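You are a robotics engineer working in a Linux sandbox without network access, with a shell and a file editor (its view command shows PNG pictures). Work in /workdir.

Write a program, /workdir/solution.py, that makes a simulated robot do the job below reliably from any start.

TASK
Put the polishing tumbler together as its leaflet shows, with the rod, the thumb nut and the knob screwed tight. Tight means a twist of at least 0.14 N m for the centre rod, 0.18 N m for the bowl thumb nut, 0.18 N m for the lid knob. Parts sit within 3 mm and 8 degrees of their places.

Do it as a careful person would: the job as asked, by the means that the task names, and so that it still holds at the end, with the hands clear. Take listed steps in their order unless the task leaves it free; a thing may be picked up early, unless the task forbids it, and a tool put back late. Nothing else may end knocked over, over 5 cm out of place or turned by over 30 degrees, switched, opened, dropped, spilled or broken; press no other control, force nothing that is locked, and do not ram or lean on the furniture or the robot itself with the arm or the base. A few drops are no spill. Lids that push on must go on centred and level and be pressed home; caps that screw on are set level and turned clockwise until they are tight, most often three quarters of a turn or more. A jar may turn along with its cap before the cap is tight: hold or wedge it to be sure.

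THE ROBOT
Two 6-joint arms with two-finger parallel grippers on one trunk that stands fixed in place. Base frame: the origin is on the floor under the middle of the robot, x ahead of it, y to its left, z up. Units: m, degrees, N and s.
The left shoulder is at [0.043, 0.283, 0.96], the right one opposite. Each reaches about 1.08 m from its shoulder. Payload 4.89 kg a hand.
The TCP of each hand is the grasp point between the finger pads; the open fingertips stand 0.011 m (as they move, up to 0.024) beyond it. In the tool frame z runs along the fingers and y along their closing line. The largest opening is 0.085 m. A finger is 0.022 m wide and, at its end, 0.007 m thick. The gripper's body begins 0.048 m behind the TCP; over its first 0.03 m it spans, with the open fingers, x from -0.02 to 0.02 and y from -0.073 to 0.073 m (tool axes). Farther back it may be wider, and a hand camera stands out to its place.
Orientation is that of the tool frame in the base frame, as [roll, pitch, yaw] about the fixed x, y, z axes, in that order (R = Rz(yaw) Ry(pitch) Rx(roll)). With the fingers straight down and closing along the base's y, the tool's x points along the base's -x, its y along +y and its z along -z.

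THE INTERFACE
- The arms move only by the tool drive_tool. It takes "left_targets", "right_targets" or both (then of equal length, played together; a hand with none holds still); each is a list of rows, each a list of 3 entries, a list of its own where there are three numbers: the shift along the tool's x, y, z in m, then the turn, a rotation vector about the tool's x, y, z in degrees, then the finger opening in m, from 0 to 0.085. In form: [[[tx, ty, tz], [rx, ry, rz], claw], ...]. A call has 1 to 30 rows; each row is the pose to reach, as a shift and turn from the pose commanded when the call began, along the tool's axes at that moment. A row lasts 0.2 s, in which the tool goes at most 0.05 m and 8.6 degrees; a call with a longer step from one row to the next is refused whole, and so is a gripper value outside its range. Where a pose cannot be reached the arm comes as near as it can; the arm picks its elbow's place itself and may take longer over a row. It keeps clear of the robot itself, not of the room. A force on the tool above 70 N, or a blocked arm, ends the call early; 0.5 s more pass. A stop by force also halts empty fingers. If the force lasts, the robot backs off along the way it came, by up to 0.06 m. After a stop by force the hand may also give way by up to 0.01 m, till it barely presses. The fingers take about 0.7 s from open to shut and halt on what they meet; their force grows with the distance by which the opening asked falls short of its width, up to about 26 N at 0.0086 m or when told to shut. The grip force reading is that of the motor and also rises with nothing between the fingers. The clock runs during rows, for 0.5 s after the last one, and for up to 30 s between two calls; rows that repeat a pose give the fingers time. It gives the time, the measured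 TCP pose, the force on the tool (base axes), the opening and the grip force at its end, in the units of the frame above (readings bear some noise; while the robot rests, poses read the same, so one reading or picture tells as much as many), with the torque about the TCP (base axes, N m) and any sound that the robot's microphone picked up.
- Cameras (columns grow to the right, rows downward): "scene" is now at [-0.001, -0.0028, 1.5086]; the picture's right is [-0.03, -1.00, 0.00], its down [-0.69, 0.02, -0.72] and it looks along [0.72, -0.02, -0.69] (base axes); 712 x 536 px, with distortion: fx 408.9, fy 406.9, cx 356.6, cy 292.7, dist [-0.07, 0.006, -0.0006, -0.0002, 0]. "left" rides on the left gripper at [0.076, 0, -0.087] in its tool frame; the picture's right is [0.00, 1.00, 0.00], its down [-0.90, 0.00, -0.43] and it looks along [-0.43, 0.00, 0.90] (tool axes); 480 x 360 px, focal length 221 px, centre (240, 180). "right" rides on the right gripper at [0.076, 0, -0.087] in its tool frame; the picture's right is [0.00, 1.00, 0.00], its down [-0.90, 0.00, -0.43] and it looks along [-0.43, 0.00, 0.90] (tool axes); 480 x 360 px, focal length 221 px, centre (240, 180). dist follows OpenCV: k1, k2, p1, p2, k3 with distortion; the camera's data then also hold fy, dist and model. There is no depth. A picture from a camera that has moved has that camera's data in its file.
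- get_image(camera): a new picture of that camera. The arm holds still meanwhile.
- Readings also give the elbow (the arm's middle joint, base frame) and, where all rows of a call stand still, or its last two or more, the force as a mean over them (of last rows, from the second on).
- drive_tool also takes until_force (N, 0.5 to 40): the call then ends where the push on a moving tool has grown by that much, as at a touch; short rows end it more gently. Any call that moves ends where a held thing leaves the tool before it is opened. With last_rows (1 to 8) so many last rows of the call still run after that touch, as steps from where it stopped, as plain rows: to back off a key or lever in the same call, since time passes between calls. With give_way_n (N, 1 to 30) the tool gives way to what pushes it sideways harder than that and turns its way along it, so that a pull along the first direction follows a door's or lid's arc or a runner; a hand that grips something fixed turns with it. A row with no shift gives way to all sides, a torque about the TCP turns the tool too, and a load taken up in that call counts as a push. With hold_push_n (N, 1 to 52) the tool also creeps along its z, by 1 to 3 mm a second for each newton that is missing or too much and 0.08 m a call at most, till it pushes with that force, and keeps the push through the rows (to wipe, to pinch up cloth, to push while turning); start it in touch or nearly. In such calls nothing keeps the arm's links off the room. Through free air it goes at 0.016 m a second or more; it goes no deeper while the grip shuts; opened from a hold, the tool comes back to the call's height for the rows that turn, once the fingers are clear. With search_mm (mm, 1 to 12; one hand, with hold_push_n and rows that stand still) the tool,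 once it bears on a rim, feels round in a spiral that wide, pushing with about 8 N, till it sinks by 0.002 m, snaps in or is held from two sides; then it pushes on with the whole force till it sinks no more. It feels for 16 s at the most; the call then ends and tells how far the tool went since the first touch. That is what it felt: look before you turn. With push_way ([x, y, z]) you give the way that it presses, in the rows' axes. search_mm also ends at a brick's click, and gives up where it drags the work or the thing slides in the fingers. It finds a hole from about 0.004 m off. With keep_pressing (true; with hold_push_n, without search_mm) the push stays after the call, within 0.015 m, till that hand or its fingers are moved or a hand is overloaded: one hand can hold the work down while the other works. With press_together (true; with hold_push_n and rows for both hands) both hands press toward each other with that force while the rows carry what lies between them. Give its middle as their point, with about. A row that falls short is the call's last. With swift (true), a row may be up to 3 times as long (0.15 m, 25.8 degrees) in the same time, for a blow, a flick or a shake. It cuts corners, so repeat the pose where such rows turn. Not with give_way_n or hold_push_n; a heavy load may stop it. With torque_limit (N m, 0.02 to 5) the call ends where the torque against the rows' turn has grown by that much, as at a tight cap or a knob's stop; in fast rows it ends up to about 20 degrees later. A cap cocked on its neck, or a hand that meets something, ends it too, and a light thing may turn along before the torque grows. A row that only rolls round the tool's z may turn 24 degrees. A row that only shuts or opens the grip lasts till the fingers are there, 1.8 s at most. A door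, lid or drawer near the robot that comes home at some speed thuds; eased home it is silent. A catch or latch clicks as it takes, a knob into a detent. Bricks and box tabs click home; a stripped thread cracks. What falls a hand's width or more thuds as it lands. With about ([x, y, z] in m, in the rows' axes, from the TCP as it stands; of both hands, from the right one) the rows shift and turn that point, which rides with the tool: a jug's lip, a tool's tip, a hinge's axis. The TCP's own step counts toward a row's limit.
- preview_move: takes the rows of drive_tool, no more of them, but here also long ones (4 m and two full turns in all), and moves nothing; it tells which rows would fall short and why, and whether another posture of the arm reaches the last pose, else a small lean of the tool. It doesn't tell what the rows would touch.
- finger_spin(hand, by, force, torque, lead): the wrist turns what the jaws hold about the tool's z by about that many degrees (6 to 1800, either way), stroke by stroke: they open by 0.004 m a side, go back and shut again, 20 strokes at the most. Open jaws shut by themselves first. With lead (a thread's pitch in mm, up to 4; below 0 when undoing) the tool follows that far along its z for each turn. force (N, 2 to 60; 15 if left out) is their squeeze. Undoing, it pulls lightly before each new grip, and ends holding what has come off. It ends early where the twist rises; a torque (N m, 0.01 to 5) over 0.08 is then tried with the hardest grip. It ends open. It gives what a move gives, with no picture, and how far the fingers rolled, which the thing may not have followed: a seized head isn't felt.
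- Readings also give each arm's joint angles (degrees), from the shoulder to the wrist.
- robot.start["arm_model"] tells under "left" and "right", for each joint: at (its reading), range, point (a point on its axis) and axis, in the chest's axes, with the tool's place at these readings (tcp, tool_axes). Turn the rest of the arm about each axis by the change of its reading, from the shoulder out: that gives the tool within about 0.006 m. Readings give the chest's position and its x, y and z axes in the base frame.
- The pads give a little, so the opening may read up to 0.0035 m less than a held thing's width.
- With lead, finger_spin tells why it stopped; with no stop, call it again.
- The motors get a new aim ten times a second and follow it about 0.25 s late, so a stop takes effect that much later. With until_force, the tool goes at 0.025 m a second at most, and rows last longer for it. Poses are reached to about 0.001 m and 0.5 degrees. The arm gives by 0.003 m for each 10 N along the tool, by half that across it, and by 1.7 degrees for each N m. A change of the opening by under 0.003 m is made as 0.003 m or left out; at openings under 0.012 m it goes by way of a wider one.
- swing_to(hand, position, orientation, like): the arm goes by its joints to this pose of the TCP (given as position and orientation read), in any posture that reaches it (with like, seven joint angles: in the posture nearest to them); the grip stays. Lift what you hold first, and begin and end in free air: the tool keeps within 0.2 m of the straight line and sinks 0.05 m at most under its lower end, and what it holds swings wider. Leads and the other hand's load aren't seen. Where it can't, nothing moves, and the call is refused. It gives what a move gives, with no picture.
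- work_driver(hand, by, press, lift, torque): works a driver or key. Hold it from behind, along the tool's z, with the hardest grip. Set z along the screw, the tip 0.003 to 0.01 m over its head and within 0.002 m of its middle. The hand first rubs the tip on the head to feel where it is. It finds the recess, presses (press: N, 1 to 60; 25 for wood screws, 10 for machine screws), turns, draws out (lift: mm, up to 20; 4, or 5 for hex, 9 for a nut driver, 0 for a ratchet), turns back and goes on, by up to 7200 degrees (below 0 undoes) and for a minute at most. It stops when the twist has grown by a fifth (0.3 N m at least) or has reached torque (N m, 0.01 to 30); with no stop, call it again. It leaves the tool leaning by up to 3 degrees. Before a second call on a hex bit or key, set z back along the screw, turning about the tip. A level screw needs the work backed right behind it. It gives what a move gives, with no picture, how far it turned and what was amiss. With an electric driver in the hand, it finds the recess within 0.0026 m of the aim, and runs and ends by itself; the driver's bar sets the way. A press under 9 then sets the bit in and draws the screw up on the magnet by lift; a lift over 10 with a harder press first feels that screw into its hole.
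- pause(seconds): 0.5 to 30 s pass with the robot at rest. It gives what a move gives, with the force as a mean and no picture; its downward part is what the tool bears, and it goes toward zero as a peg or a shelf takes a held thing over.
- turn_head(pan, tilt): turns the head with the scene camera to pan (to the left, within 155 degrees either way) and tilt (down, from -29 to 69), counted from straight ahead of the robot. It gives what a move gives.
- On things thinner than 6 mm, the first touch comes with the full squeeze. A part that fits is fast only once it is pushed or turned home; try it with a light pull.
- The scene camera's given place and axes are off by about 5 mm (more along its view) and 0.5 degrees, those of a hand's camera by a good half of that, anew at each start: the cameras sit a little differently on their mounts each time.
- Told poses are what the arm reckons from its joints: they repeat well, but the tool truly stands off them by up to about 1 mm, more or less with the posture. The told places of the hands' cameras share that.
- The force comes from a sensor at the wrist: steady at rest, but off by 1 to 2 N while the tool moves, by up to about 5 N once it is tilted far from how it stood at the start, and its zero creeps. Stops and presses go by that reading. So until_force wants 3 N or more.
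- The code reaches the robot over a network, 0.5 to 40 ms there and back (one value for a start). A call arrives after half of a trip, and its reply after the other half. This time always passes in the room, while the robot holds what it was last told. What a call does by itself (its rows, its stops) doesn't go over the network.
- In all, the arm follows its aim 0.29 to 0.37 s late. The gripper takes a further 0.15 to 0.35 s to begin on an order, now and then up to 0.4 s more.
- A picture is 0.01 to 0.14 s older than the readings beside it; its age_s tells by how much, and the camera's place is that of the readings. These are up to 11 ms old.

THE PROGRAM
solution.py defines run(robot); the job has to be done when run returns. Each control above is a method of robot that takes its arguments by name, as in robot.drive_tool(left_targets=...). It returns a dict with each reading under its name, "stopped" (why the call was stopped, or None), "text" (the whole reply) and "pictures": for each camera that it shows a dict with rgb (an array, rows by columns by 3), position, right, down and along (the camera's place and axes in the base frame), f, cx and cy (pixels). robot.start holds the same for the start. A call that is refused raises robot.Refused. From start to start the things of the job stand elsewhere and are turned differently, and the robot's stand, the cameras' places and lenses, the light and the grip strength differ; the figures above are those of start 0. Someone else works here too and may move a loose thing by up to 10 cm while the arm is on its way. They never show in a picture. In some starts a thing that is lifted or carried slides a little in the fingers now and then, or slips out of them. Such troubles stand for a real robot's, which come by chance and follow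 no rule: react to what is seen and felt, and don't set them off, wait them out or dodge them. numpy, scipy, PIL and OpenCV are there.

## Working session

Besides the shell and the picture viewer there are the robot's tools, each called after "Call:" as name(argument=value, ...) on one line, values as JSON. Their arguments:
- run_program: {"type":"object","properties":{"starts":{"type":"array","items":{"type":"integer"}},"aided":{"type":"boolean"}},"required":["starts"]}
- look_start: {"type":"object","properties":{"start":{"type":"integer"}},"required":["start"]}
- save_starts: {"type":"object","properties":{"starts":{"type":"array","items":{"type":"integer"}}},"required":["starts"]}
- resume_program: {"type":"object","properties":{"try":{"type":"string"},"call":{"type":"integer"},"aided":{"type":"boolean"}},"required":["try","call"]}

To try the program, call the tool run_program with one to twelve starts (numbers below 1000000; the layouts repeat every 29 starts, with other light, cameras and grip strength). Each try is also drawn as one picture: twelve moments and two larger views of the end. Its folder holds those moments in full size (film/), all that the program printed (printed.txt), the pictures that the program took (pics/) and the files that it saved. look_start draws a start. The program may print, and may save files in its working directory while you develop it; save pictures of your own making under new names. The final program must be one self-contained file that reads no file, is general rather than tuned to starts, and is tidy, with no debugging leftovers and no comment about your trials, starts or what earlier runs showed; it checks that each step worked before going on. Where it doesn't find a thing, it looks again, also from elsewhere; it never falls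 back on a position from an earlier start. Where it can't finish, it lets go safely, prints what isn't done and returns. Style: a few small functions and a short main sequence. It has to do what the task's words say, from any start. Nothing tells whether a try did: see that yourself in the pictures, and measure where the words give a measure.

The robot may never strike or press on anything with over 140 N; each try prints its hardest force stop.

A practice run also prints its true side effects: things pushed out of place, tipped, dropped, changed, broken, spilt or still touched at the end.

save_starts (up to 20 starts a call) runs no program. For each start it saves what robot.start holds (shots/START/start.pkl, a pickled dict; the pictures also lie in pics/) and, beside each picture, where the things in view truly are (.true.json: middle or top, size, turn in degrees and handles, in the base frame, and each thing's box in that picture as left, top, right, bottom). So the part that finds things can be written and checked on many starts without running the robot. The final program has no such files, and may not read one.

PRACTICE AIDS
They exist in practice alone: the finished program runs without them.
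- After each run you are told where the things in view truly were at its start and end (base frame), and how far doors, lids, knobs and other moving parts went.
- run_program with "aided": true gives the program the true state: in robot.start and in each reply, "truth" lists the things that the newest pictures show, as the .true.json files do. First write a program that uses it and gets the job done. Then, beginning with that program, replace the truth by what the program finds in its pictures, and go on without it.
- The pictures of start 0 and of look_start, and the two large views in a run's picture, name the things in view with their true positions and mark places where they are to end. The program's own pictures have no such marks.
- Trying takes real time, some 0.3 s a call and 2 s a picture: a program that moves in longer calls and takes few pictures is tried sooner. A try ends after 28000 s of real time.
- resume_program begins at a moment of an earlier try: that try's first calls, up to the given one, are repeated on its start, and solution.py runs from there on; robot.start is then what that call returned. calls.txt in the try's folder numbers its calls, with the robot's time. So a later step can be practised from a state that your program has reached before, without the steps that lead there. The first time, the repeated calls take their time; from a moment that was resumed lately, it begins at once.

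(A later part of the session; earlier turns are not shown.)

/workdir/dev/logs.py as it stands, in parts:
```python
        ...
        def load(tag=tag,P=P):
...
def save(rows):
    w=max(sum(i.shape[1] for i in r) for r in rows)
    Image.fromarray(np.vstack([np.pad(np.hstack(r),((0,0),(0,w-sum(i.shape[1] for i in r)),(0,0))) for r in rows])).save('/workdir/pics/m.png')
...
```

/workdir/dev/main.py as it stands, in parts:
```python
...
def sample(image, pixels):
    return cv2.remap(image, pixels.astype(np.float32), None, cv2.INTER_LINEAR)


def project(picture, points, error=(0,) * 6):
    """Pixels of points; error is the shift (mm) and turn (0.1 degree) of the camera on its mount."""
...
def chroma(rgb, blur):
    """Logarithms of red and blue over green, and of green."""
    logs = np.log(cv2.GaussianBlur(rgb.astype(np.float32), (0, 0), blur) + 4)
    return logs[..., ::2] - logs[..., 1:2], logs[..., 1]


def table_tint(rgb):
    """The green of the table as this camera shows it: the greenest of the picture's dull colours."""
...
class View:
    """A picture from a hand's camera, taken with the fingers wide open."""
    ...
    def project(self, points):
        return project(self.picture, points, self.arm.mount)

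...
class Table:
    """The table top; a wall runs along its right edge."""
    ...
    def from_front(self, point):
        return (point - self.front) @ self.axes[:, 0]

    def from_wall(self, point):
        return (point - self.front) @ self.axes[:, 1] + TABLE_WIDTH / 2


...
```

Call:
run_program(starts=[28,194,195,196,197,1001,31337,424242,90210,5005,123456,700700])

```text
start 28: the program ran to its end; ended at 1295 s after 402 calls; force stops 0; side effects: none; picture: runs/041_start28/film.png
truly, at the start (base frame, m): tumbler base middle [0.826, -0.006, 0.771], turned -99.0 degrees; coil spring middle [0.683, 0.095, 0.755], turned -118.0 degrees; coil spring middle [0.74, 0.145, 0.763], turned -90.0 degrees; coil spring middle [0.776, 0.175, 0.763], turned -126.0 degrees; coil spring middle [0.657, 0.134, 0.763], turned 39.0 degrees; motor plate middle [0.865, 0.27, 0.792], turned -90.0 degrees; rubber cushion middle [0.695, 0.27, 0.762], turned -90.0 degrees; tumbler bowl middle [0.861, -0.253, 0.783], turned -86.0 degrees; tumbler lid middle [0.643, -0.267, 0.76], turned 105.0 degrees; lid washer middle [0.651, -0.412, 0.758], turned -86.0 degrees; centre rod middle [1.017, -0.4, 0.753], turned -146.0 degrees; bowl thumb nut middle [0.804, -0.365, 0.755], turned -69.0 degrees; lid knob middle [0.81, -0.423, 0.757], turned 128.0 degrees; spring board middle [0.78, 0.23, 0.752], turned -90.0 degrees; bowl board middle [0.775, -0.309, 0.754], turned -86.0 degrees
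truly, at the end (base frame, m): tumbler base middle [0.826, -0.006, 0.771], turned -99.0 degrees; coil spring middle [0.784, -0.037, 0.805], turned -78.0 degrees; coil spring middle [0.869, 0.025, 0.805], turned -136.0 degrees; motor plate middle [0.826, -0.006, 0.814], turned -98.0 degrees; rubber cushion middle [0.826, -0.005, 0.827], turned -114.0 degrees; tumbler bowl middle [0.826, -0.006, 0.864], turned -65.0 degrees; tumbler lid middle [0.826, -0.006, 0.905], turned 126.0 degrees; lid knob middle [0.826, -0.006, 0.932], turned 38.0 degrees

start 194: the program ran to its end; ended at 1446 s after 442 calls; force stops 0; side effects: none; picture: runs/041_start194/film.png
truly, at the start (base frame, m): tumbler base middle [0.854, -0.088, 0.771], turned -93.0 degrees; coil spring middle [0.769, 0.064, 0.748], turned -2.0 degrees; coil spring middle [0.739, 0.042, 0.755], turned 49.0 degrees; coil spring middle [0.872, 0.051, 0.755], turned 105.0 degrees; coil spring middle [0.681, 0.093, 0.763], turned 121.0 degrees; motor plate middle [0.91, 0.249, 0.792], turned -90.0 degrees; rubber cushion middle [0.74, 0.25, 0.762], turned -90.0 degrees; tumbler bowl middle [0.925, -0.28, 0.783], turned -90.0 degrees; tumbler lid middle [0.7, -0.305, 0.76], turned -10.0 degrees; lid washer middle [0.705, -0.425, 0.758], turned -90.0 degrees; centre rod middle [1.043, -0.43, 0.752], turned -70.0 degrees; bowl thumb nut middle [0.888, -0.452, 0.755], turned 47.0 degrees; lid knob middle [0.785, -0.425, 0.757], turned -90.0 degrees; bowl board middle [0.835, -0.33, 0.754], turned -90.0 degrees; spring board middle [0.824, 0.209, 0.752], turned -90.0 degrees
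truly, at the end (base frame, m): tumbler base middle [0.854, -0.088, 0.771], turned -93.0 degrees; motor plate middle [0.854, -0.089, 0.814], turned -93.0 degrees; tumbler bowl middle [0.853, -0.089, 0.864], turned -80.0 degrees; tumbler lid middle [0.853, -0.089, 0.905], turned 3.0 degrees; bowl thumb nut middle [0.854, -0.089, 0.888], turned -13.0 degrees; lid knob middle [0.854, -0.089, 0.932], turned 176.0 degrees

start 195: the program ran to its end; ended at 1565 s after 528 calls; force stops 0; side effects: none; picture: runs/041_start195/film.png
truly, at the start (base frame, m): tumbler base middle [0.806, -0.001, 0.771], turned -97.0 degrees; coil spring middle [0.658, 0.09, 0.748], turned -174.0 degrees; coil spring middle [0.821, 0.189, 0.763], turned -80.0 degrees; coil spring middle [0.822, 0.144, 0.763], turned 46.0 degrees; coil spring middle [0.712, 0.144, 0.763], turned 76.0 degrees; motor plate middle [0.874, 0.293, 0.792], turned -85.0 degrees; rubber cushion middle [0.705, 0.278, 0.762], turned -85.0 degrees; tumbler bowl middle [0.875, -0.23, 0.783], turned -90.0 degrees; tumbler lid middle [0.695, -0.23, 0.76], turned -90.0 degrees; lid washer middle [0.655, -0.375, 0.758], turned -90.0 degrees; centre rod middle [0.998, -0.318, 0.749], turned -81.0 degrees; bowl thumb nut middle [0.86, -0.344, 0.755], turned -67.0 degrees; lid knob middle [0.73, -0.424, 0.754], turned -12.0 degrees; bowl board middle [0.785, -0.28, 0.754], turned -90.0 degrees; spring board middle [0.793, 0.245, 0.752], turned -85.0 degrees
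truly, at the end (base frame, m): tumbler base middle [0.806, -0.001, 0.771], turned -97.0 degrees; coil spring middle [0.773, 0.04, 0.805], turned -162.0 degrees; coil spring middle [0.765, -0.033, 0.805], turned 76.0 degrees; motor plate middle [0.806, -0.001, 0.814], turned -95.0 degrees; rubber cushion middle [0.805, 0.0, 0.827], turned -105.0 degrees; tumbler bowl middle [0.806, -0.001, 0.864], turned -66.0 degrees; tumbler lid middle [0.807, -0.001, 0.905], turned -63.0 degrees; lid knob middle [0.806, -0.001, 0.932], turned -46.0 degrees
spring: stopped in row 4 (left hand): the held thing left the tool; the commanded pose is now the measured one
spring: the fingers missed the spring

start 196: the program ran to its end; ended at 1482 s after 463 calls; force stops 0; side effects: none; picture: runs/041_start196/film.png
truly, at the start (base frame, m): tumbler base middle [0.834, -0.035, 0.771], turned -98.0 degrees; coil spring middle [0.694, 0.093, 0.755], turned 92.0 degrees; coil spring middle [0.649, 0.133, 0.763], turned 69.0 degrees; coil spring middle [0.79, 0.147, 0.763], turned -104.0 degrees; coil spring middle [0.838, 0.127, 0.763], turned 110.0 degrees; motor plate middle [0.866, 0.287, 0.792], turned -90.0 degrees; rubber cushion middle [0.696, 0.286, 0.762], turned -90.0 degrees; tumbler bowl middle [0.875, -0.23, 0.783], turned -90.0 degrees; tumbler lid middle [0.695, -0.23, 0.76], turned -90.0 degrees; lid washer middle [0.655, -0.375, 0.758], turned -90.0 degrees; centre rod middle [0.972, -0.365, 0.76], turned 2.0 degrees; bowl thumb nut middle [0.864, -0.422, 0.751], turned 165.0 degrees; lid knob middle [0.713, -0.36, 0.757], turned 8.0 degrees; bowl board middle [0.785, -0.28, 0.754], turned -90.0 degrees; spring board middle [0.781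, 0.246, 0.752], turned -90.0 degrees
truly, at the end (base frame, m): tumbler base middle [0.834, -0.035, 0.771], turned -99.0 degrees; coil spring middle [0.804, 0.008, 0.805], turned 149.0 degrees; motor plate middle [0.834, -0.035, 0.814], turned -98.0 degrees; rubber cushion middle [0.835, -0.035, 0.827], turned -112.0 degrees; tumbler bowl middle [0.835, -0.034, 0.864], turned -70.0 degrees; tumbler lid middle [0.834, -0.034, 0.905], turned -67.0 degrees; centre rod middle [0.834, -0.035, 0.892], turned 91.0 degrees; lid knob middle [0.834, -0.035, 0.932], turned -90.0 degrees
centre rod: the centre rod is not where it was

start 197: the program ran to its end; ended at 1798 s after 608 calls; force stops 0; side effects: none; picture: runs/041_start197/film.png
truly, at the start (base frame, m): tumbler base middle [0.81, -0.072, 0.771], turned -78.0 degrees; coil spring middle [0.836, 0.071, 0.763], turned 116.0 degrees; coil spring middle [0.79, 0.133, 0.763], turned 75.0 degrees; coil spring middle [0.636, 0.082, 0.763], turned 25.0 degrees; coil spring middle [0.767, 0.036, 0.748], turned 1.0 degrees; motor plate middle [0.864, 0.23, 0.792], turned -86.0 degrees; rubber cushion middle [0.694, 0.217, 0.762], turned -86.0 degrees; tumbler bowl middle [0.875, -0.28, 0.783], turned -90.0 degrees; tumbler lid middle [0.653, -0.288, 0.76], turned 120.0 degrees; lid washer middle [0.655, -0.425, 0.758], turned -90.0 degrees; centre rod middle [0.94, -0.393, 0.757], turned 134.0 degrees; bowl thumb nut middle [0.842, -0.414, 0.755], turned 11.0 degrees; lid knob middle [0.778, -0.475, 0.753], turned -18.0 degrees; bowl board middle [0.785, -0.33, 0.754], turned -90.0 degrees; spring board middle [0.782, 0.184, 0.752], turned -86.0 degrees
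truly, at the end (base frame, m): tumbler base middle [0.81, -0.072, 0.771], turned -78.0 degrees; coil spring middle [0.838, -0.028, 0.805], turned 54.0 degrees; coil spring middle [0.766, -0.044, 0.805], turned -10.0 degrees; motor plate middle [0.81, -0.072, 0.814], turned -76.0 degrees; tumbler bowl middle [0.81, -0.072, 0.864], turned -79.0 degrees; tumbler lid middle [0.81, -0.072, 0.905], turned 132.0 degrees; lid knob middle [0.81, -0.072, 0.932], turned -51.0 degrees
cushion: stopped in row 8 (right hand): the held thing left the tool; the commanded pose is now the measured one
cushion: the fingers missed the cushion
centre rod: stopped in row 5 (right hand): the held thing left the tool; the commanded pose is now the measured one
washer: stopped in row 4 (right hand): the held thing left the tool; the commanded pose is now the measured one

start 1001: the program ran to its end; ended at 1292 s after 411 calls; force stops 0; side effects: none; picture: runs/041_start1001/film.png
truly, at the start (base frame, m): tumbler base middle [0.823, -0.025, 0.771], turned -82.0 degrees; coil spring middle [0.721, 0.112, 0.763], turned 163.0 degrees; coil spring middle [0.772, 0.096, 0.755], turned 16.0 degrees; coil spring middle [0.861, 0.092, 0.755], turned 72.0 degrees; coil spring middle [0.848, 0.173, 0.763], turned -121.0 degrees; motor plate middle [0.915, 0.27, 0.792], turned -90.0 degrees; rubber cushion middle [0.745, 0.27, 0.762], turned -90.0 degrees; tumbler bowl middle [0.906, -0.231, 0.783], turned -88.0 degrees; tumbler lid middle [0.726, -0.238, 0.76], turned -88.0 degrees; lid washer middle [0.692, -0.385, 0.758], turned -88.0 degrees; centre rod middle [1.054, -0.313, 0.749], turned -56.0 degrees; bowl thumb nut middle [0.853, -0.413, 0.755], turned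 -60.0 degrees; lid knob middle [0.791, -0.347, 0.757], turned 83.0 degrees; spring board middle [0.83, 0.23, 0.752], turned -90.0 degrees
truly, at the end (base frame, m): tumbler base middle [0.823, -0.025, 0.771], turned -82.0 degrees; coil spring middle [0.792, -0.067, 0.805], turned 137.0 degrees; coil spring middle [0.781, 0.006, 0.805], turned 58.0 degrees; motor plate middle [0.823, -0.025, 0.814], turned -81.0 degrees; rubber cushion middle [0.824, -0.024, 0.827], turned -112.0 degrees; tumbler bowl middle [0.823, -0.024, 0.864], turned -64.0 degrees; tumbler lid middle [0.823, -0.025, 0.905], turned -64.0 degrees; lid knob middle [0.823, -0.025, 0.932], turned -43.0 degrees

start 31337: the program ran to its end; ended at 1442 s after 467 calls; force stops 0; side effects: none; picture: runs/041_start31337/film.png
truly, at the start (base frame, m): tumbler base middle [0.781, -0.032, 0.771], turned -103.0 degrees; coil spring middle [0.654, 0.129, 0.763], turned 106.0 degrees; coil spring middle [0.841, 0.083, 0.748], turned 179.0 degrees; coil spring middle [0.633, 0.095, 0.755], turned -85.0 degrees; coil spring middle [0.801, 0.384, 0.748], turned 2.0 degrees; motor plate middle [0.865, 0.27, 0.792], turned -90.0 degrees; rubber cushion middle [0.695, 0.27, 0.762], turned -90.0 degrees; tumbler bowl middle [0.85, -0.247, 0.783], turned -180.0 degrees; tumbler lid middle [0.68, -0.248, 0.76], turned -86.0 degrees; lid washer middle [0.65, -0.395, 0.758], turned -86.0 degrees; centre rod middle [1.036, -0.31, 0.752], turned 29.0 degrees; bowl thumb nut middle [0.836, -0.391, 0.755], turned 41.0 degrees; lid knob middle [0.754, -0.41, 0.757], turned 152.0 degrees; spring board middle [0.78, 0.23, 0.752], turned -90.0 degrees; bowl board middle [0.773, -0.292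, 0.754], turned -86.0 degrees
truly, at the end (base frame, m): tumbler base middle [0.781, -0.031, 0.771], turned -103.0 degrees; coil spring middle [0.737, -0.058, 0.805], turned 50.0 degrees; coil spring middle [0.754, 0.013, 0.805], turned -117.0 degrees; motor plate middle [0.781, -0.031, 0.814], turned -104.0 degrees; rubber cushion middle [0.782, -0.03, 0.827], turned -118.0 degrees; tumbler bowl middle [0.782, -0.03, 0.864], turned -165.0 degrees; tumbler lid middle [0.782, -0.03, 0.905], turned -71.0 degrees; lid knob middle [0.781, -0.031, 0.932], turned 68.0 degrees
spring: the fingers missed the spring

start 424242: the program ran to its end; ended at 1298 s after 399 calls; force stops 0; side effects: none; picture: runs/041_start424242/film.png
truly, at the start (base frame, m): tumbler base middle [0.857, -0.082, 0.771], turned -100.0 degrees; coil spring middle [0.786, 0.043, 0.755], turned 176.0 degrees; coil spring middle [0.85, 0.131, 0.763], turned 171.0 degrees; coil spring middle [0.802, 0.089, 0.763], turned -37.0 degrees; coil spring middle [0.862, 0.042, 0.755], turned 178.0 degrees; motor plate middle [0.915, 0.22, 0.792], turned -90.0 degrees; rubber cushion middle [0.745, 0.22, 0.762], turned -90.0 degrees; tumbler bowl middle [0.93, -0.289, 0.783], turned -91.0 degrees; tumbler lid middle [0.75, -0.287, 0.76], turned -91.0 degrees; lid washer middle [0.709, -0.431, 0.758], turned -91.0 degrees; centre rod middle [0.999, -0.416, 0.76], turned 72.0 degrees; bowl thumb nut middle [0.89, -0.467, 0.755], turned -99.0 degrees; lid knob middle [0.788, -0.45, 0.757], turned -95.0 degrees; bowl board middle [0.84, -0.338, 0.754], turned -91.0 degrees; spring board middle [0.83, 0.18, 0.752], turned -90.0 degrees
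truly, at the end (base frame, m): tumbler base middle [0.857, -0.082, 0.771], turned -100.0 degrees; coil spring middle [0.815, -0.112, 0.805], turned -149.0 degrees; coil spring middle [0.827, -0.039, 0.805], turned 119.0 degrees; motor plate middle [0.857, -0.082, 0.814], turned -98.0 degrees; tumbler bowl middle [0.856, -0.081, 0.864], turned -72.0 degrees; tumbler lid middle [0.857, -0.081, 0.905], turned -70.0 degrees; bowl thumb nut middle [0.857, -0.082, 0.888], turned -178.0 degrees; lid knob middle [0.857, -0.082, 0.932], turned 155.0 degrees

start 90210: the program ran to its end; ended at 1350 s after 421 calls; force stops 0; side effects: none; picture: runs/041_start90210/film.png
truly, at the start (base frame, m): tumbler base middle [0.854, -0.088, 0.771], turned -93.0 degrees; coil spring middle [0.769, 0.064, 0.748], turned -2.0 degrees; coil spring middle [0.739, 0.042, 0.755], turned 49.0 degrees; coil spring middle [0.872, 0.051, 0.755], turned 105.0 degrees; coil spring middle [0.681, 0.093, 0.763], turned 121.0 degrees; motor plate middle [0.91, 0.249, 0.792], turned -90.0 degrees; rubber cushion middle [0.74, 0.25, 0.762], turned -90.0 degrees; tumbler bowl middle [0.925, -0.28, 0.783], turned -90.0 degrees; tumbler lid middle [0.7, -0.305, 0.76], turned -10.0 degrees; lid washer middle [0.705, -0.425, 0.758], turned -90.0 degrees; centre rod middle [1.043, -0.43, 0.752], turned -70.0 degrees; bowl thumb nut middle [0.888, -0.452, 0.755], turned 47.0 degrees; lid knob middle [0.785, -0.425, 0.757], turned -90.0 degrees; bowl board middle [0.835, -0.33, 0.754], turned -90.0 degrees; spring board middle [0.824, 0.209, 0.752], turned -90.0 degrees
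truly, at the end (base frame, m): tumbler base middle [0.854, -0.088, 0.771], turned -93.0 degrees; coil spring middle [0.818, -0.05, 0.805], turned 78.0 degrees; coil spring middle [0.815, -0.124, 0.805], turned 108.0 degrees; motor plate middle [0.854, -0.088, 0.814], turned -91.0 degrees; tumbler bowl middle [0.854, -0.088, 0.864], turned -78.0 degrees; tumbler lid middle [0.854, -0.088, 0.905], turned 3.0 degrees; bowl thumb nut middle [0.854, -0.088, 0.888], turned -22.0 degrees; lid knob middle [0.854, -0.088, 0.932], turned 169.0 degrees

start 5005: the program ran to its end; ended at 1444 s after 456 calls; force stops 0; side effects: none; picture: runs/041_start5005/film.png
truly, at the start (base frame, m): tumbler base middle [0.781, -0.032, 0.771], turned -103.0 degrees; coil spring middle [0.654, 0.129, 0.763], turned 106.0 degrees; coil spring middle [0.841, 0.083, 0.748], turned 179.0 degrees; coil spring middle [0.633, 0.095, 0.755], turned -85.0 degrees; coil spring middle [0.801, 0.384, 0.748], turned 2.0 degrees; motor plate middle [0.865, 0.27, 0.792], turned -90.0 degrees; rubber cushion middle [0.695, 0.27, 0.762], turned -90.0 degrees; tumbler bowl middle [0.85, -0.247, 0.783], turned -180.0 degrees; tumbler lid middle [0.68, -0.248, 0.76], turned -86.0 degrees; lid washer middle [0.65, -0.395, 0.758], turned -86.0 degrees; centre rod middle [1.036, -0.31, 0.752], turned 29.0 degrees; bowl thumb nut middle [0.836, -0.391, 0.755], turned 41.0 degrees; lid knob middle [0.754, -0.41, 0.757], turned 152.0 degrees; bowl board middle [0.773, -0.292, 0.754], turned -86.0 degrees; spring board middle [0.78, 0.23, 0.752], turned -90.0 degrees
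truly, at the end (base frame, m): tumbler base middle [0.781, -0.032, 0.771], turned -103.0 degrees; coil spring middle [0.737, -0.059, 0.805], turned -129.0 degrees; motor plate middle [0.781, -0.032, 0.814], turned -102.0 degrees; rubber cushion middle [0.781, -0.033, 0.827], turned -118.0 degrees; tumbler bowl middle [0.781, -0.032, 0.864], turned -163.0 degrees; tumbler lid middle [0.781, -0.032, 0.905], turned -66.0 degrees; centre rod middle [0.781, -0.032, 0.892], turned 106.0 degrees; lid knob middle [0.781, -0.032, 0.932], turned 83.0 degrees
bowl: stopped in row 5 (right hand): the held thing left the tool; the commanded pose is now the measured one

start 123456: the program ran to its end; ended at 1331 s after 575 calls; force stops 0; side effects: none; picture: runs/041_start123456/film.png
truly, at the start (base frame, m): tumbler base middle [0.87, -0.015, 0.771], turned -94.0 degrees; coil spring middle [0.742, 0.143, 0.763], turned -84.0 degrees; coil spring middle [0.734, 0.107, 0.763], turned 57.0 degrees; coil spring middle [0.91, 0.13, 0.763], turned 146.0 degrees; coil spring middle [0.788, 0.124, 0.763], turned -173.0 degrees; motor plate middle [0.913, 0.286, 0.792], turned -84.0 degrees; rubber cushion middle [0.744, 0.269, 0.762], turned -84.0 degrees; tumbler bowl middle [0.925, -0.23, 0.783], turned -90.0 degrees; tumbler lid middle [0.745, -0.23, 0.76], turned -90.0 degrees; lid washer middle [0.705, -0.375, 0.758], turned -90.0 degrees; centre rod middle [1.033, -0.4, 0.752], turned -72.0 degrees; bowl thumb nut middle [0.801, -0.423, 0.751], turned 36.0 degrees; lid knob middle [0.764, -0.359, 0.757], turned -137.0 degrees; spring board middle [0.833, 0.238, 0.752], turned -84.0 degrees
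truly, at the end (base frame, m): tumbler base middle [0.828, 0.002, 0.771], turned -95.0 degrees; coil spring middle [0.788, -0.033, 0.805], turned -162.0 degrees; coil spring middle [0.795, 0.041, 0.805], turned 110.0 degrees; coil spring middle [0.868, 0.035, 0.805], turned 25.0 degrees; motor plate middle [0.828, 0.0, 0.814], turned 175.0 degrees; rubber cushion middle [0.829, -0.001, 0.827], turned -106.0 degrees; tumbler bowl middle [0.925, -0.23, 0.783], turned -90.0 degrees; tumbler lid middle [0.745, -0.23, 0.76], turned -90.0 degrees; centre rod middle [1.033, -0.4, 0.752], turned -72.0 degrees; spring board middle [0.833, 0.238, 0.752], turned -84.0 degrees
spring: the fingers missed the spring
spring: no hand gets at the spring
spring: the tumbler is not where it was
spring: the tumbler is not to be seen
spring: the tumbler is not where it was
spring: the spring is not where it was
spring: the spring is not where it was
motor plate: the motor plate did not go home
centre rod: the centre rod is not where it was
centre rod: the centre rod is not where it was
Stopped: row 1 steps farther than a row can; nothing moved. Not done: centre rod, bowl, thumb nut, lid, washer, knob

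start 700700: the program ran to its end; ended at 1398 s after 451 calls; force stops 0; side effects: none; picture: runs/041_start700700/film.png
truly, at the start (base frame, m): tumbler base middle [0.551, -0.53, 0.771], turned -126.0 degrees; coil spring middle [0.55, -0.337, 0.748], turned -51.0 degrees; coil spring middle [0.662, -0.409, 0.763], turned -122.0 degrees; coil spring middle [0.607, -0.355, 0.763], turned -126.0 degrees; coil spring middle [0.744, -0.465, 0.763], turned -139.0 degrees; motor plate middle [0.842, -0.387, 0.792], turned -139.0 degrees; rubber cushion middle [0.73, -0.259, 0.762], turned -139.0 degrees; tumbler bowl middle [0.492, -0.746, 0.783], turned -135.0 degrees; tumbler lid middle [0.364, -0.619, 0.76], turned -135.0 degrees; lid washer middle [0.234, -0.693, 0.758], turned -135.0 degrees; centre rod middle [0.456, -0.86, 0.76], turned -139.0 degrees; bowl thumb nut middle [0.308, -0.822, 0.755], turned -85.0 degrees; lid knob middle [0.287, -0.72, 0.757], turned 131.0 degrees; bowl board middle [0.393, -0.718, 0.754], turned -135.0 degrees
truly, at the end (base frame, m): tumbler base middle [0.551, -0.53, 0.771], turned -126.0 degrees; coil spring middle [0.56, -0.582, 0.805], turned -92.0 degrees; coil spring middle [0.602, -0.521, 0.805], turned -132.0 degrees; coil spring middle [0.499, -0.539, 0.805], turned -129.0 degrees; coil spring middle [0.542, -0.478, 0.805], turned -146.0 degrees; motor plate middle [0.551, -0.53, 0.814], turned -124.0 degrees; rubber cushion middle [0.55, -0.53, 0.827], turned -173.0 degrees; tumbler bowl middle [0.551, -0.53, 0.864], turned -110.0 degrees; tumbler lid middle [0.551, -0.53, 0.905], turned -96.0 degrees; lid washer middle [0.55, -0.531, 0.92], turned -93.0 degrees; lid knob middle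 [0.551, -0.53, 0.932], turned 28.0 degrees; bowl board middle [0.393, -0.718, 0.754], turned -135.0 degrees
centre rod: stopped in row 4 (right hand): the held thing left the tool; the commanded pose is now the measured one
```

View /workdir/runs/041_start123456/film.png

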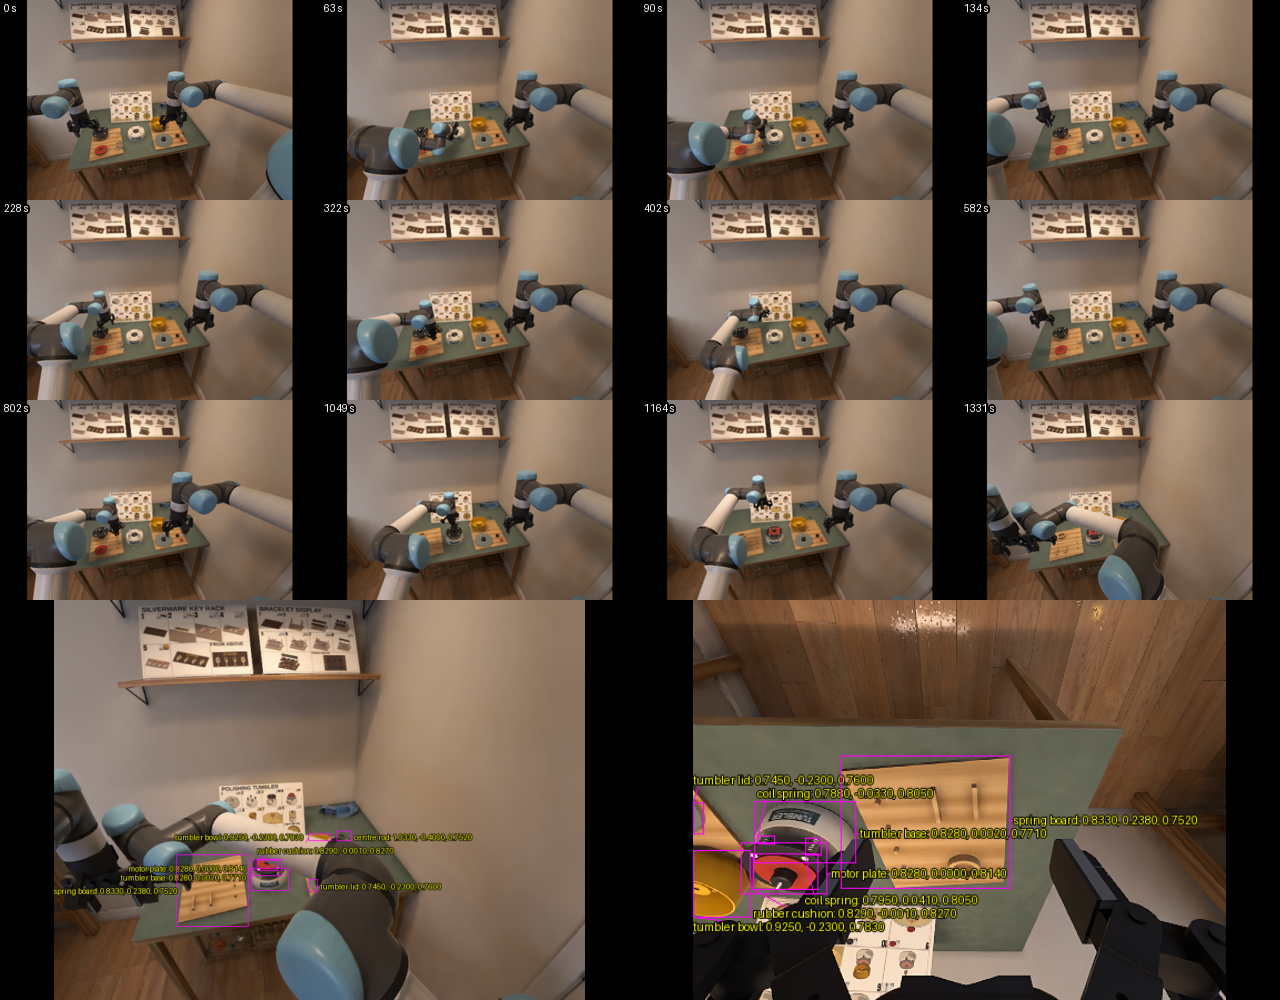

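```bash
cd /workdir; ls runs/041_start123456/pics | wc -l; ls runs/041_start123456/pics | head -12; ls runs/041_start123456/pics | tail -6; tail -25 runs/041_start123456/calls.txt | tr '\n' ';'; cat dev/logs.py; cat runs/041_start123456/pics/$(ls runs/041_start123456/pics | grep json | tail -1)
```

```text
350
000_left.json
000_left.png
000_right.json
000_right.png
000_scene.json
000_scene.png
005_left.json
005_left.png
007_left.json
007_left.png
009_left.json
009_left.png
621_right.json
621_right.png
623_right.json
623_right.png
625_right.json
625_right.png
550 1256.2 s get_image;551 1262.4 s drive_tool;552 1262.4 s get_image;553 1265.9 s drive_tool;554 1266.0 s get_image;555 1272.8 s drive_tool;556 1275.7 s drive_tool;557 1275.8 s get_image;558 1277.7 s drive_tool;559 1277.7 s get_image;560 1281.4 s drive_tool;561 1285.7 s drive_tool;562 1285.8 s get_image;563 1287.7 s drive_tool;564 1287.7 s get_image;565 1289.8 s drive_tool;566 1289.9 s get_image;567 1292.0 s drive_tool;568 1292.0 s get_image;569 1294.1 s drive_tool;570 1294.2 s get_image;571 1296.3 s drive_tool;572 1296.3 s get_image;573 1329.8 s drive_tool;574 1330.8 s drive_tool;import sys,pickle,glob; sys.path.insert(0,'/workdir/dev')
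import main
from main import *
from PIL import Image
np.set_printoptions(suppress=True,linewidth=220,precision=1)
TN={'base': 'tumbler base', 'spring': 'coil spring', 'motor plate': 'motor plate', 'cushion': 'rubber cushion', 'centre rod': 'centre rod', 'bowl': 'tumbler bowl', 'thumb nut': 'bowl thumb nut', 'lid': 'tumbler lid', 'washer': 'lid washer', 'knob': 'lid knob'}
KN={k.name:k for k in LEAFLET+[BASE]}
def groups(run):
    """yield (what, n, bench, views, truth)"""
    L=pickle.load(open(f'/workdir/runs/{run}/log.pkl','rb'))
    for f in sorted(glob.glob(f'/workdir/runs/{run}/more*.pkl')): L['pics']+=pickle.load(open(f,'rb'))
    class R: start=L['start']
    b=Bench(R); G=[]
    for p in L['pics']:
        if not G or G[-1][0] is not p['tag']: G.append((p['tag'],[]))
        G[-1][1].append(p)
    for tag,P in G:
        def load(tag=tag,P=P):
            A={a.side:a for a in b.arms}
            if tag[1]:
                S=pickle.loads(tag[1]); b.done=S['done']
                b.base=S['base'] and Part(BASE,S['base'][0],UP,S['base'][1])
                b.loose=[Part(KN[n],f,a,t) for n,f,a,t in S['loose']]
                for k,a in A.items(): a.mount,a.tint=S['mount'][k],S['tint'][k]
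            V=[]
            for p in P:
                p=dict(p,rgb=cv2.imdecode(p['png'],1)); a=A[p['side']]
                if a.tint is None: a.tint=table_tint(p['rgb'])
                V.append(View(p,a))
            return b,V
        name=None
        if tag[0].startswith('inspect'): name=pickle.loads(tag[1])['loose'][int(tag[0].split()[1])][0]
        T={}
        for p in P:
            for t in p['truth'] or []: T[(t['name'],*np.round(t['centre'],2))]=t
        yield tag[0],name,P[-1]['n'],load,list(T.values())
def crop(v,c,r=60,size=300,parts=(),m=None):
    u=v.project(c); s=size/(2*r)
    M=np.array([[s,0,-(u[0]-r)*s],[0,s,-(u[1]-r)*s]])
    src=v.picture['rgb'] if m is None else np.dstack([((v.maps[m]+1)*127)]*2+[(v.maps[m]*v.clear+1)*127]).astype(np.uint8)
    im=cv2.warpAffine(src,M,(size,size),flags=cv2.INTER_CUBIC)
    for p in parts:
        for q in outline(p,v,True)[1]: cv2.circle(im,tuple(((q-u+r)*s).round().astype(int).tolist()),1,(0,255,255) if m is None else (255,0,0),-1)
    return im
def save(rows):
    w=max(sum(i.shape[1] for i in r) for r in rows)
    Image.fromarray(np.vstack([np.pad(np.hstack(r),((0,0),(0,w-sum(i.shape[1] for i in r)),(0,0))) for r in rows])).save('/workdir/pics/m.png')
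if __name__=='__main__':
    rows=[]
    for a in sys.argv[1:]:
        run,n=a.split(':')[:2]; r=int((a.split(':')+[60])[2])
        for what,name,k,load,T in groups(run):
            if name and k>=int(n):
                b,V=load(); p=b.loose[int(what.split()[1])]
                c=p.at(p.kind.height/2)
                rows.append([crop(v,c,r,260) for v in V[:3]]+[crop(v,c,r,260,m=p.kind.colour,parts=[p]) for v in V[:3]]); break
    save(rows)
{"position": [0.824, -0.211, 1.0543], "right": [-0.0103, 0.9999, 0.0023], "down": [0.761, 0.0063, 0.6487], "along": [0.6486, 0.0084, -0.761], "f": 221.0, "cx": 240.0, "cy": 180.0, "age_s": 0.039}
```

```bash
cd /workdir/dev && cat > raw.py <<'EOF'
from logs import *
import json,os
def load_pics(run):
    out=[]
    for f in sorted(glob.glob(f'/workdir/runs/{run}/pics/*.png')):
        n,side=os.path.basename(f)[:-4].split('_')
        p=json.load(open(f[:-3]+'json')); p['rgb']=np.array(Image.open(f).convert('RGB')); p['n']=int(n); p['side']=side
        out.append(p)
    return out
class A:
    def __init__(s,side): s.side=side; s.tint=None; s.mount=np.zeros(6)
def views(P,arms):
    V=[]
    for p in P:
        a=arms[p['side']]
        if a.tint is None: a.tint=table_tint(p['rgb'])
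        V.append(View(p,a))
    return V
EOF
cat > t50.py <<'EOF'
from raw import *
P=[p for p in load_pics('041_start123456') if p['n']>0]
print(' '.join('%d%s'%(p['n'],p['side'][0]) for p in P))
arms={s:A(s) for s in('left','right')}
V=views(P[:8],arms)
np.set_printoptions(precision=3)
print({s:a.tint for s,a in arms.items()})
for p in P[:8]: print(p['n'],p['side'],table_tint(p['rgb']))
f=lambda i:cv2.resize(i,(320,240))
col=lambda v:((np.dstack([v.maps['white'],v.maps['green'],v.maps['steel']])+1)*127).astype(np.uint8)
save([[f(v.picture['rgb']) for v in V[:4]],[f(col(v)) for v in V[:4]],[f(v.picture['rgb']) for v in V[4:]],[f(col(v)) for v in V[4:]]])
EOF
OMP_NUM_THREADS=1 python t50.py
```

```text
5l 7l 9l 12l 16r 18r 20r 23r 27l 30l 32l 48l 51l 53l 56l 59l 61l 74l 76l 78l 81l 84r 87r 89r 91r 95l 99l 101l 109l 112l 114l 138l 140l 143l 166l 169l 171l 195l 197l 199l 201l 204l 206l 210l 212l 214l 216l 220r 222r 224r 226r 230l 233l 236l 240l 243l 245l 247l 249l 251l 253l 255l 260l 262l 264l 266l 269r 271r 273r 276r 280l 283l 286l 290l 293l 295l 297l 299l 301l 303l 305l 309l 311l 313l 322l 324l 326l 330l 332l 334l 336l 340r 342r 344r 346r 350l 352l 354l 362l 365l 367l 369l 371l 373l 377l 379l 381l 383l 387r 389r 391r 393r 396l 398l 400l 408l 410l 412l 435l 437l 439l 441l 443l 445l 474l 476l 478l 480l 482l 485r 487r 490l 493l 496l 498l 500l 502l 504l 524l 526l 528l 530l 532l 534l 537l 539l 541l 561l 563l 565l 568l 570l 573l 575l 578r 580r 582r 584r 587l 589l 592l 602l 604l 606l 609l 611l 614r 616r 618r 621r 623r 625r
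{'left': array([ 0.003, -0.194], dtype=float32), 'right': array([ 0.103, -0.338], dtype=float32)}
5 left [ 0.003 -0.194]
7 left [-0.006 -0.182]
9 left [ 0.001 -0.197]
12 left [ 0.004 -0.19 ]
16 right [ 0.103 -0.338]
18 right [ 0.101 -0.31 ]
20 right [ 0.108 -0.323]
23 right [ 0.012 -0.294]
```

View /workdir/pics/m.png

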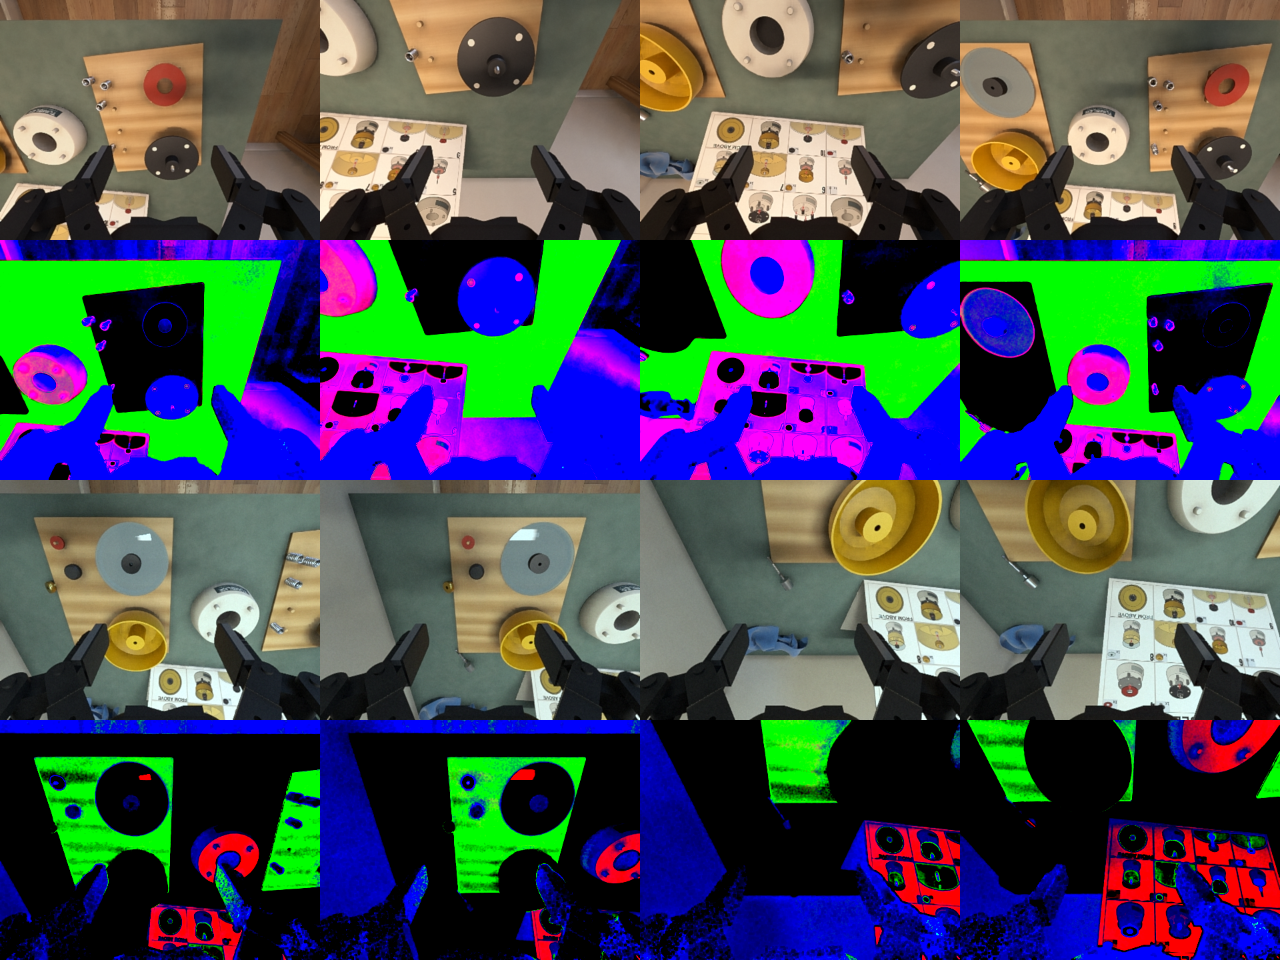

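```bash
cd /workdir && cat runs/041_start123456/printed.txt; tail -3 runs/041_start123456/calls.txt; grep -v 'drive_tool$\|get_image$' runs/041_start123456/calls.txt | head; ls shots | wc -l; for f in $(ls runs/041_start123456/pics/*.json | tail -12); do echo $(basename $f) $(cut -c1-130 $f); done; ls runs/033_start145/pics | wc -l
```

```text
spring: the fingers missed the spring
spring: no hand gets at the spring
spring: the tumbler is not where it was
spring: the tumbler is not to be seen
spring: the tumbler is not where it was
spring: the spring is not where it was
spring: the spring is not where it was
motor plate: the motor plate did not go home
centre rod: the centre rod is not where it was
centre rod: the centre rod is not where it was
Stopped: row 1 steps farther than a row can; nothing moved. Not done: centre rod, bowl, thumb nut, lid, washer, knob
572 1296.3 s get_image
573 1329.8 s drive_tool
574 1330.8 s drive_tool
36
592_left.json {"position": [0.6841, 0.0622, 0.932], "right": [0.2012, 0.9405, -0.2737], "down": [0.4171, 0.1705, 0.8927], "along": [0.8863, -0.2
602_left.json {"position": [1.0233, 0.1248, 0.9508], "right": [-0.8399, -0.3436, -0.4203], "down": [-0.4319, 0.892, 0.1339], "along": [0.3289, 0
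604_left.json {"position": [1.0109, 0.2497, 0.9273], "right": [0.8722, 0.008, 0.489], "down": [-0.2562, -0.8442, 0.4707], "along": [0.4166, -0.5
606_left.json {"position": [0.9505, 0.1744, 0.9033], "right": [-0.1027, 0.9757, -0.1938], "down": [0.5744, 0.2172, 0.7892], "along": [0.8121, -0
609_left.json {"position": [0.6405, 0.2173, 1.0757], "right": [-0.0116, 0.9999, 0.0012], "down": [0.9023, 0.01, 0.4309], "along": [0.4309, 0.006
611_left.json {"position": [0.792, 0.2193, 1.0538], "right": [-0.0047, 1.0, -0.0019], "down": [0.7628, 0.0048, 0.6466], "along": [0.6466, 0.0016
614_right.json {"position": [0.7928, -0.0013, 1.0543], "right": [-0.0053, 1.0, -0.0035], "down": [0.7627, 0.0063, 0.6466], "along": [0.6466, 0.00
616_right.json {"position": [0.6415, -0.0042, 1.0752], "right": [-0.0121, 0.9999, 0.0056], "down": [0.8987, 0.0084, 0.4385], "along": [0.4384, 0.
618_right.json {"position": [0.6446, -0.2127, 1.0776], "right": [-0.0125, 0.9999, -0.0025], "down": [0.9037, 0.0123, 0.428], "along": [0.428, 0.0
621_right.json {"position": [0.6451, -0.3919, 1.0774], "right": [-0.0037, 1.0, -0.0023], "down": [0.9039, 0.0044, 0.4278], "along": [0.4278, -0.0
623_right.json {"position": [0.8258, -0.3912, 1.0537], "right": [-0.0021, 1.0, 0.003], "down": [0.7617, -0.0004, 0.6479], "along": [0.6479, 0.003
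625_right.json {"position": [0.824, -0.211, 1.0543], "right": [-0.0103, 0.9999, 0.0023], "down": [0.761, 0.0063, 0.6487], "along": [0.6486, 0.008
216
```

View /workdir/runs/041_start123456/film/11_1331s.png

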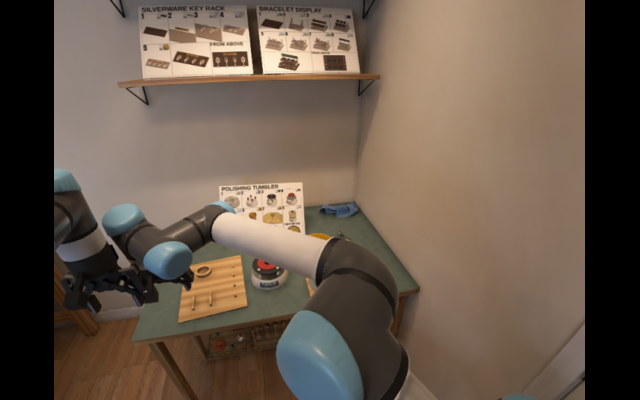

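Call:
save_starts(starts=[300001,300002,300003,300004,300005,300006,300007,300008,300009,300010,300011,300012,300013,300014,300015,300016,300017,300018,300019,300020])

```text
shots/300001: start.pkl, pics/000_scene.true.json, pics/000_right.true.json, pics/000_left.true.json
shots/300002: start.pkl, pics/000_scene.true.json, pics/000_right.true.json, pics/000_left.true.json
shots/300003: start.pkl, pics/000_scene.true.json, pics/000_right.true.json, pics/000_left.true.json
shots/300004: start.pkl, pics/000_scene.true.json, pics/000_right.true.json, pics/000_left.true.json
shots/300005: start.pkl, pics/000_scene.true.json, pics/000_right.true.json, pics/000_left.true.json
shots/300006: start.pkl, pics/000_scene.true.json, pics/000_right.true.json, pics/000_left.true.json
shots/300007: start.pkl, pics/000_scene.true.json, pics/000_right.true.json, pics/000_left.true.json
shots/300008: start.pkl, pics/000_scene.true.json, pics/000_right.true.json, pics/000_left.true.json
shots/300009: start.pkl, pics/000_scene.true.json, pics/000_right.true.json, pics/000_left.true.json
shots/300010: start.pkl, pics/000_scene.true.json, pics/000_right.true.json, pics/000_left.true.json
shots/300011: start.pkl, pics/000_scene.true.json, pics/000_right.true.json, pics/000_left.true.json
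shots/300012: start.pkl, pics/000_scene.true.json, pics/000_right.true.json, pics/000_left.true.json
shots/300013: start.pkl, pics/000_scene.true.json, pics/000_right.true.json, pics/000_left.true.json
shots/300014: start.pkl, pics/000_scene.true.json, pics/000_right.true.json, pics/000_left.true.json
shots/300015: start.pkl, pics/000_scene.true.json, pics/000_right.true.json, pics/000_left.true.json
shots/300016: start.pkl, pics/000_scene.true.json, pics/000_right.true.json, pics/000_left.true.json
shots/300017: start.pkl, pics/000_scene.true.json, pics/000_right.true.json, pics/000_left.true.json
shots/300018: start.pkl, pics/000_scene.true.json, pics/000_right.true.json, pics/000_left.true.json
shots/300019: start.pkl, pics/000_scene.true.json, pics/000_right.true.json, pics/000_left.true.json
shots/300020: start.pkl, pics/000_scene.true.json, pics/000_right.true.json, pics/000_left.true.json
```

```bash
cd /workdir; ls shots | tr '\n' ' '; ls shots/300001 shots/300001/pics; ls runs | wc -l
```

```text
0 1 10 11 118 12 120 13 14 147 149 15 176 178 2 205 207 234 236 263 265 292 294 3 300001 300002 300003 300004 300005 300006 300007 300008 300009 300010 300011 300012 300013 300014 300015 300016 300017 300018 300019 300020 321 323 352 4 5 6 62 7 8 89 9 91 shots/300001:
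pics
start.pkl

shots/300001/pics:
000_left.json
000_left.png
000_left.true.json
000_right.json
000_right.png
000_right.true.json
000_scene.json
000_scene.png
000_scene.true.json
162
```

```bash
cd /workdir/dev && cat > t51.py <<'EOF'
from raw import *
import time
np.set_printoptions(precision=2)
def pic(f):
    p=json.load(open(f[:-3]+'json')); p['rgb']=np.array(Image.open(f).convert('RGB')); return p
def tint_w(rgb,c,w=0.26):
    hues, light = chroma(rgb, 1.4)
    hues = hues[(abs(hues @ (1, -1) - c) < w) & (light > np.log(45)) & (rgb.max(axis=2) < 235)]
    tint = np.median(hues[hues.sum(axis=1).argsort()[:len(hues) // 10]], axis=0)
    for spread in (0.06, 0.06, 0.05, 0.04):
        tint = np.median(hues[norm(hues - tint, axis=1) < spread], axis=0)
    return tint
D={}
for d in sorted(glob.glob('/workdir/runs/*'))+glob.glob('/workdir/shots/*'):
    s=int(d.split('start')[-1].split('/')[-1])
    if os.path.exists(d+'/pics/000_scene.png') and s not in D: D[s]=d
tabs={}
for s in sorted(D):
    if s%29 not in tabs: tabs[s%29]=Table(pic(D[s]+'/pics/000_scene.png'))
out={}
for s,d in sorted(D.items()):
    t=tabs[s%29]; row=[]
    g=t.grid[8:-8:4,8:-8:4]; fr=t.from_front(g); wl=t.from_wall(g)
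    for cam in('scene','left','right'):
        p=pic(f'{d}/pics/000_{cam}.png'); h,l=chroma(p['rgb'],1.4)
        u=project(p,g); ok=sample(np.ones(l.shape,np.float32),u)>0.99
        H=sample(h,u)[ok&(sample(l,u)>np.log(45))&(sample(l,u)<np.log(190))]
        if len(H)<300: row.append([np.nan]*4); continue
        Q=H[::max(1,len(H)//400)]; Q=Q[Q[:,0]<np.percentile(Q[:,0],50)]; m=Q[(cdist(Q,H)<0.04).sum(1).argmax()]
        for sp in(.06,.05,.04): m=np.median(H[norm(H-m,axis=1)<sp],axis=0)
        row.append([*m,*table_tint(p['rgb'])])
    out[s]=np.array(row)
pickle.dump((out,D,tabs),open('tints.pkl','wb'))
X=np.array(list(out.values())); S=np.array(list(out))
for c in range(3):
    x=X[:,c]; k=~np.isnan(x[:,0]); x=x[k]
    print(c,len(x),'r-b',np.percentile(x[:,0]-x[:,1],[0,2,10,50,90,98,100]),np.std(x[:,0]-x[:,1]),'r+b',np.percentile(x[:,0]+x[:,1],[0,2,10,50,90,98,100]))
    for s,r in zip(S[k],x):
        if norm(r[:2]-r[2:])>0.04: print('   off',s,r)
EOF
OMP_NUM_THREADS=1 python t51.py 2>&1 | tail -50
```

```text
Traceback (most recent call last):
  File "/workdir/dev/t51.py", line 19, in <module>
    if s%29 not in tabs: tabs[s%29]=Table(pic(D[s]+'/pics/000_scene.png'))
                                          ~~~^^^^^^^^^^^^^^^^^^^^^^^^^^^^
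  File "/workdir/dev/t51.py", line 5, in pic
    p=json.load(open(f[:-3]+'json')); p['rgb']=np.array(Image.open(f).convert('RGB')); return p
                ~~~~^^^^^^^^^^^^^^^
FileNotFoundError: [Errno 2] No such file or directory: '/workdir/runs/002_start1/pics/000_scene.json'
```

```bash
cd /workdir/dev && sed -i "s|if os.path.exists(d+'/pics/000_scene.png') and|if all(os.path.exists(d+f'/pics/000_{c}.{e}') for c in('scene','left','right') for e in('png','json')) and|" t51.py && OMP_NUM_THREADS=1 python t51.py 2>&1 | tail -50
```

```text
0 101 r-b [0.1  0.12 0.15 0.21 0.25 0.28 0.28] 0.039008077 r+b [-0.27 -0.25 -0.23 -0.19 -0.17 -0.14 -0.14]
1 101 r-b [0.06 0.13 0.15 0.19 0.25 0.27 0.29] 0.039368693 r+b [-0.24 -0.23 -0.22 -0.19 -0.17 -0.15 -0.13]
2 101 r-b [-0.11  0.11  0.16  0.22  0.27  0.3   0.31] 0.053150978 r+b [-0.28 -0.24 -0.23 -0.2  -0.17 -0.15 -0.14]
   off 123456 [-0.19 -0.08  0.1  -0.33]
```

```bash
cd /workdir/dev && cat > t52.py <<'EOF'
from raw import *
np.set_printoptions(precision=2)
out,D,tabs=pickle.load(open('tints.pkl','rb'))
for s in out:
    if s%29==3: print(s,out[s][:,:2].ravel())
ims=[[cv2.resize(np.array(Image.open(f'{D[s]}/pics/000_{c}.png').convert('RGB')),(320,240)) for s in out if s%29==3][-4:] for c in('right','left')]
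save(ims)
st=[]
for s in out:
    for c in('scene','left','right'):
        im=np.array(Image.open(f'{D[s]}/pics/000_{c}.png').convert('RGB')).astype(np.float32); g=im[...,1]
        lap=abs(cv2.Laplacian(g,-1)); 
        st.append((s,'slr'.index(c[0]),g.mean(),np.median(lap),np.percentile(lap,99.5)/g.mean(),np.log(im[...,0].mean()/im[...,2].mean())))
st=np.array(st)
for c in range(3):
    x=st[st[:,1]==c]
    for j,n in((2,'mean'),(3,'noise'),(4,'sharp'),(5,'r/b')): print(c,n,np.percentile(x[:,j],[0,2,10,50,90,98,100]),x[[x[:,j].argmin(),x[:,j].argmax()],0])
EOF
OMP_NUM_THREADS=1 python t52.py
```

```text
3 [-0.01 -0.19  0.03 -0.2  -0.01 -0.22]
148 [ 0.01 -0.23  0.04 -0.23  0.02 -0.23]
123456 [ 0.03 -0.19 -0.   -0.19 -0.19 -0.08]
300008 [ 0.   -0.19 -0.02 -0.18  0.03 -0.23]
0 mean [ 85.32  86.64  95.75 107.88 117.42 127.34 168.79] [205.  12.]
0 noise [2. 2. 2. 3. 5. 6. 6.] [ 2. 55.]
0 sharp [0.45 0.5  0.56 0.81 1.1  1.25 1.4 ] [292.  46.]
0 r/b [0.2  0.22 0.26 0.33 0.4  0.42 0.47] [300002.    163.]
1 mean [ 81.27  82.27  88.13  99.03 113.23 123.59 128.62] [300009.     11.]
1 noise [2. 2. 3. 4. 6. 7. 7.] [10.  5.]
1 sharp [0.38 0.39 0.49 0.94 1.97 2.48 2.67] [  0. 169.]
1 r/b [0.4  0.41 0.44 0.5  0.56 0.6  0.62] [300007.      0.]
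2 mean [ 77.78  85.35  90.81 103.   115.1  119.66 132.94] [195. 158.]
2 noise [2. 2. 2. 4. 5. 6. 6.] [4. 1.]
2 sharp [0.31 0.36 0.49 0.95 2.06 2.65 2.84] [170.  12.]
2 r/b [0.17 0.35 0.4  0.46 0.53 0.58 0.6 ] [123456.     47.]
```

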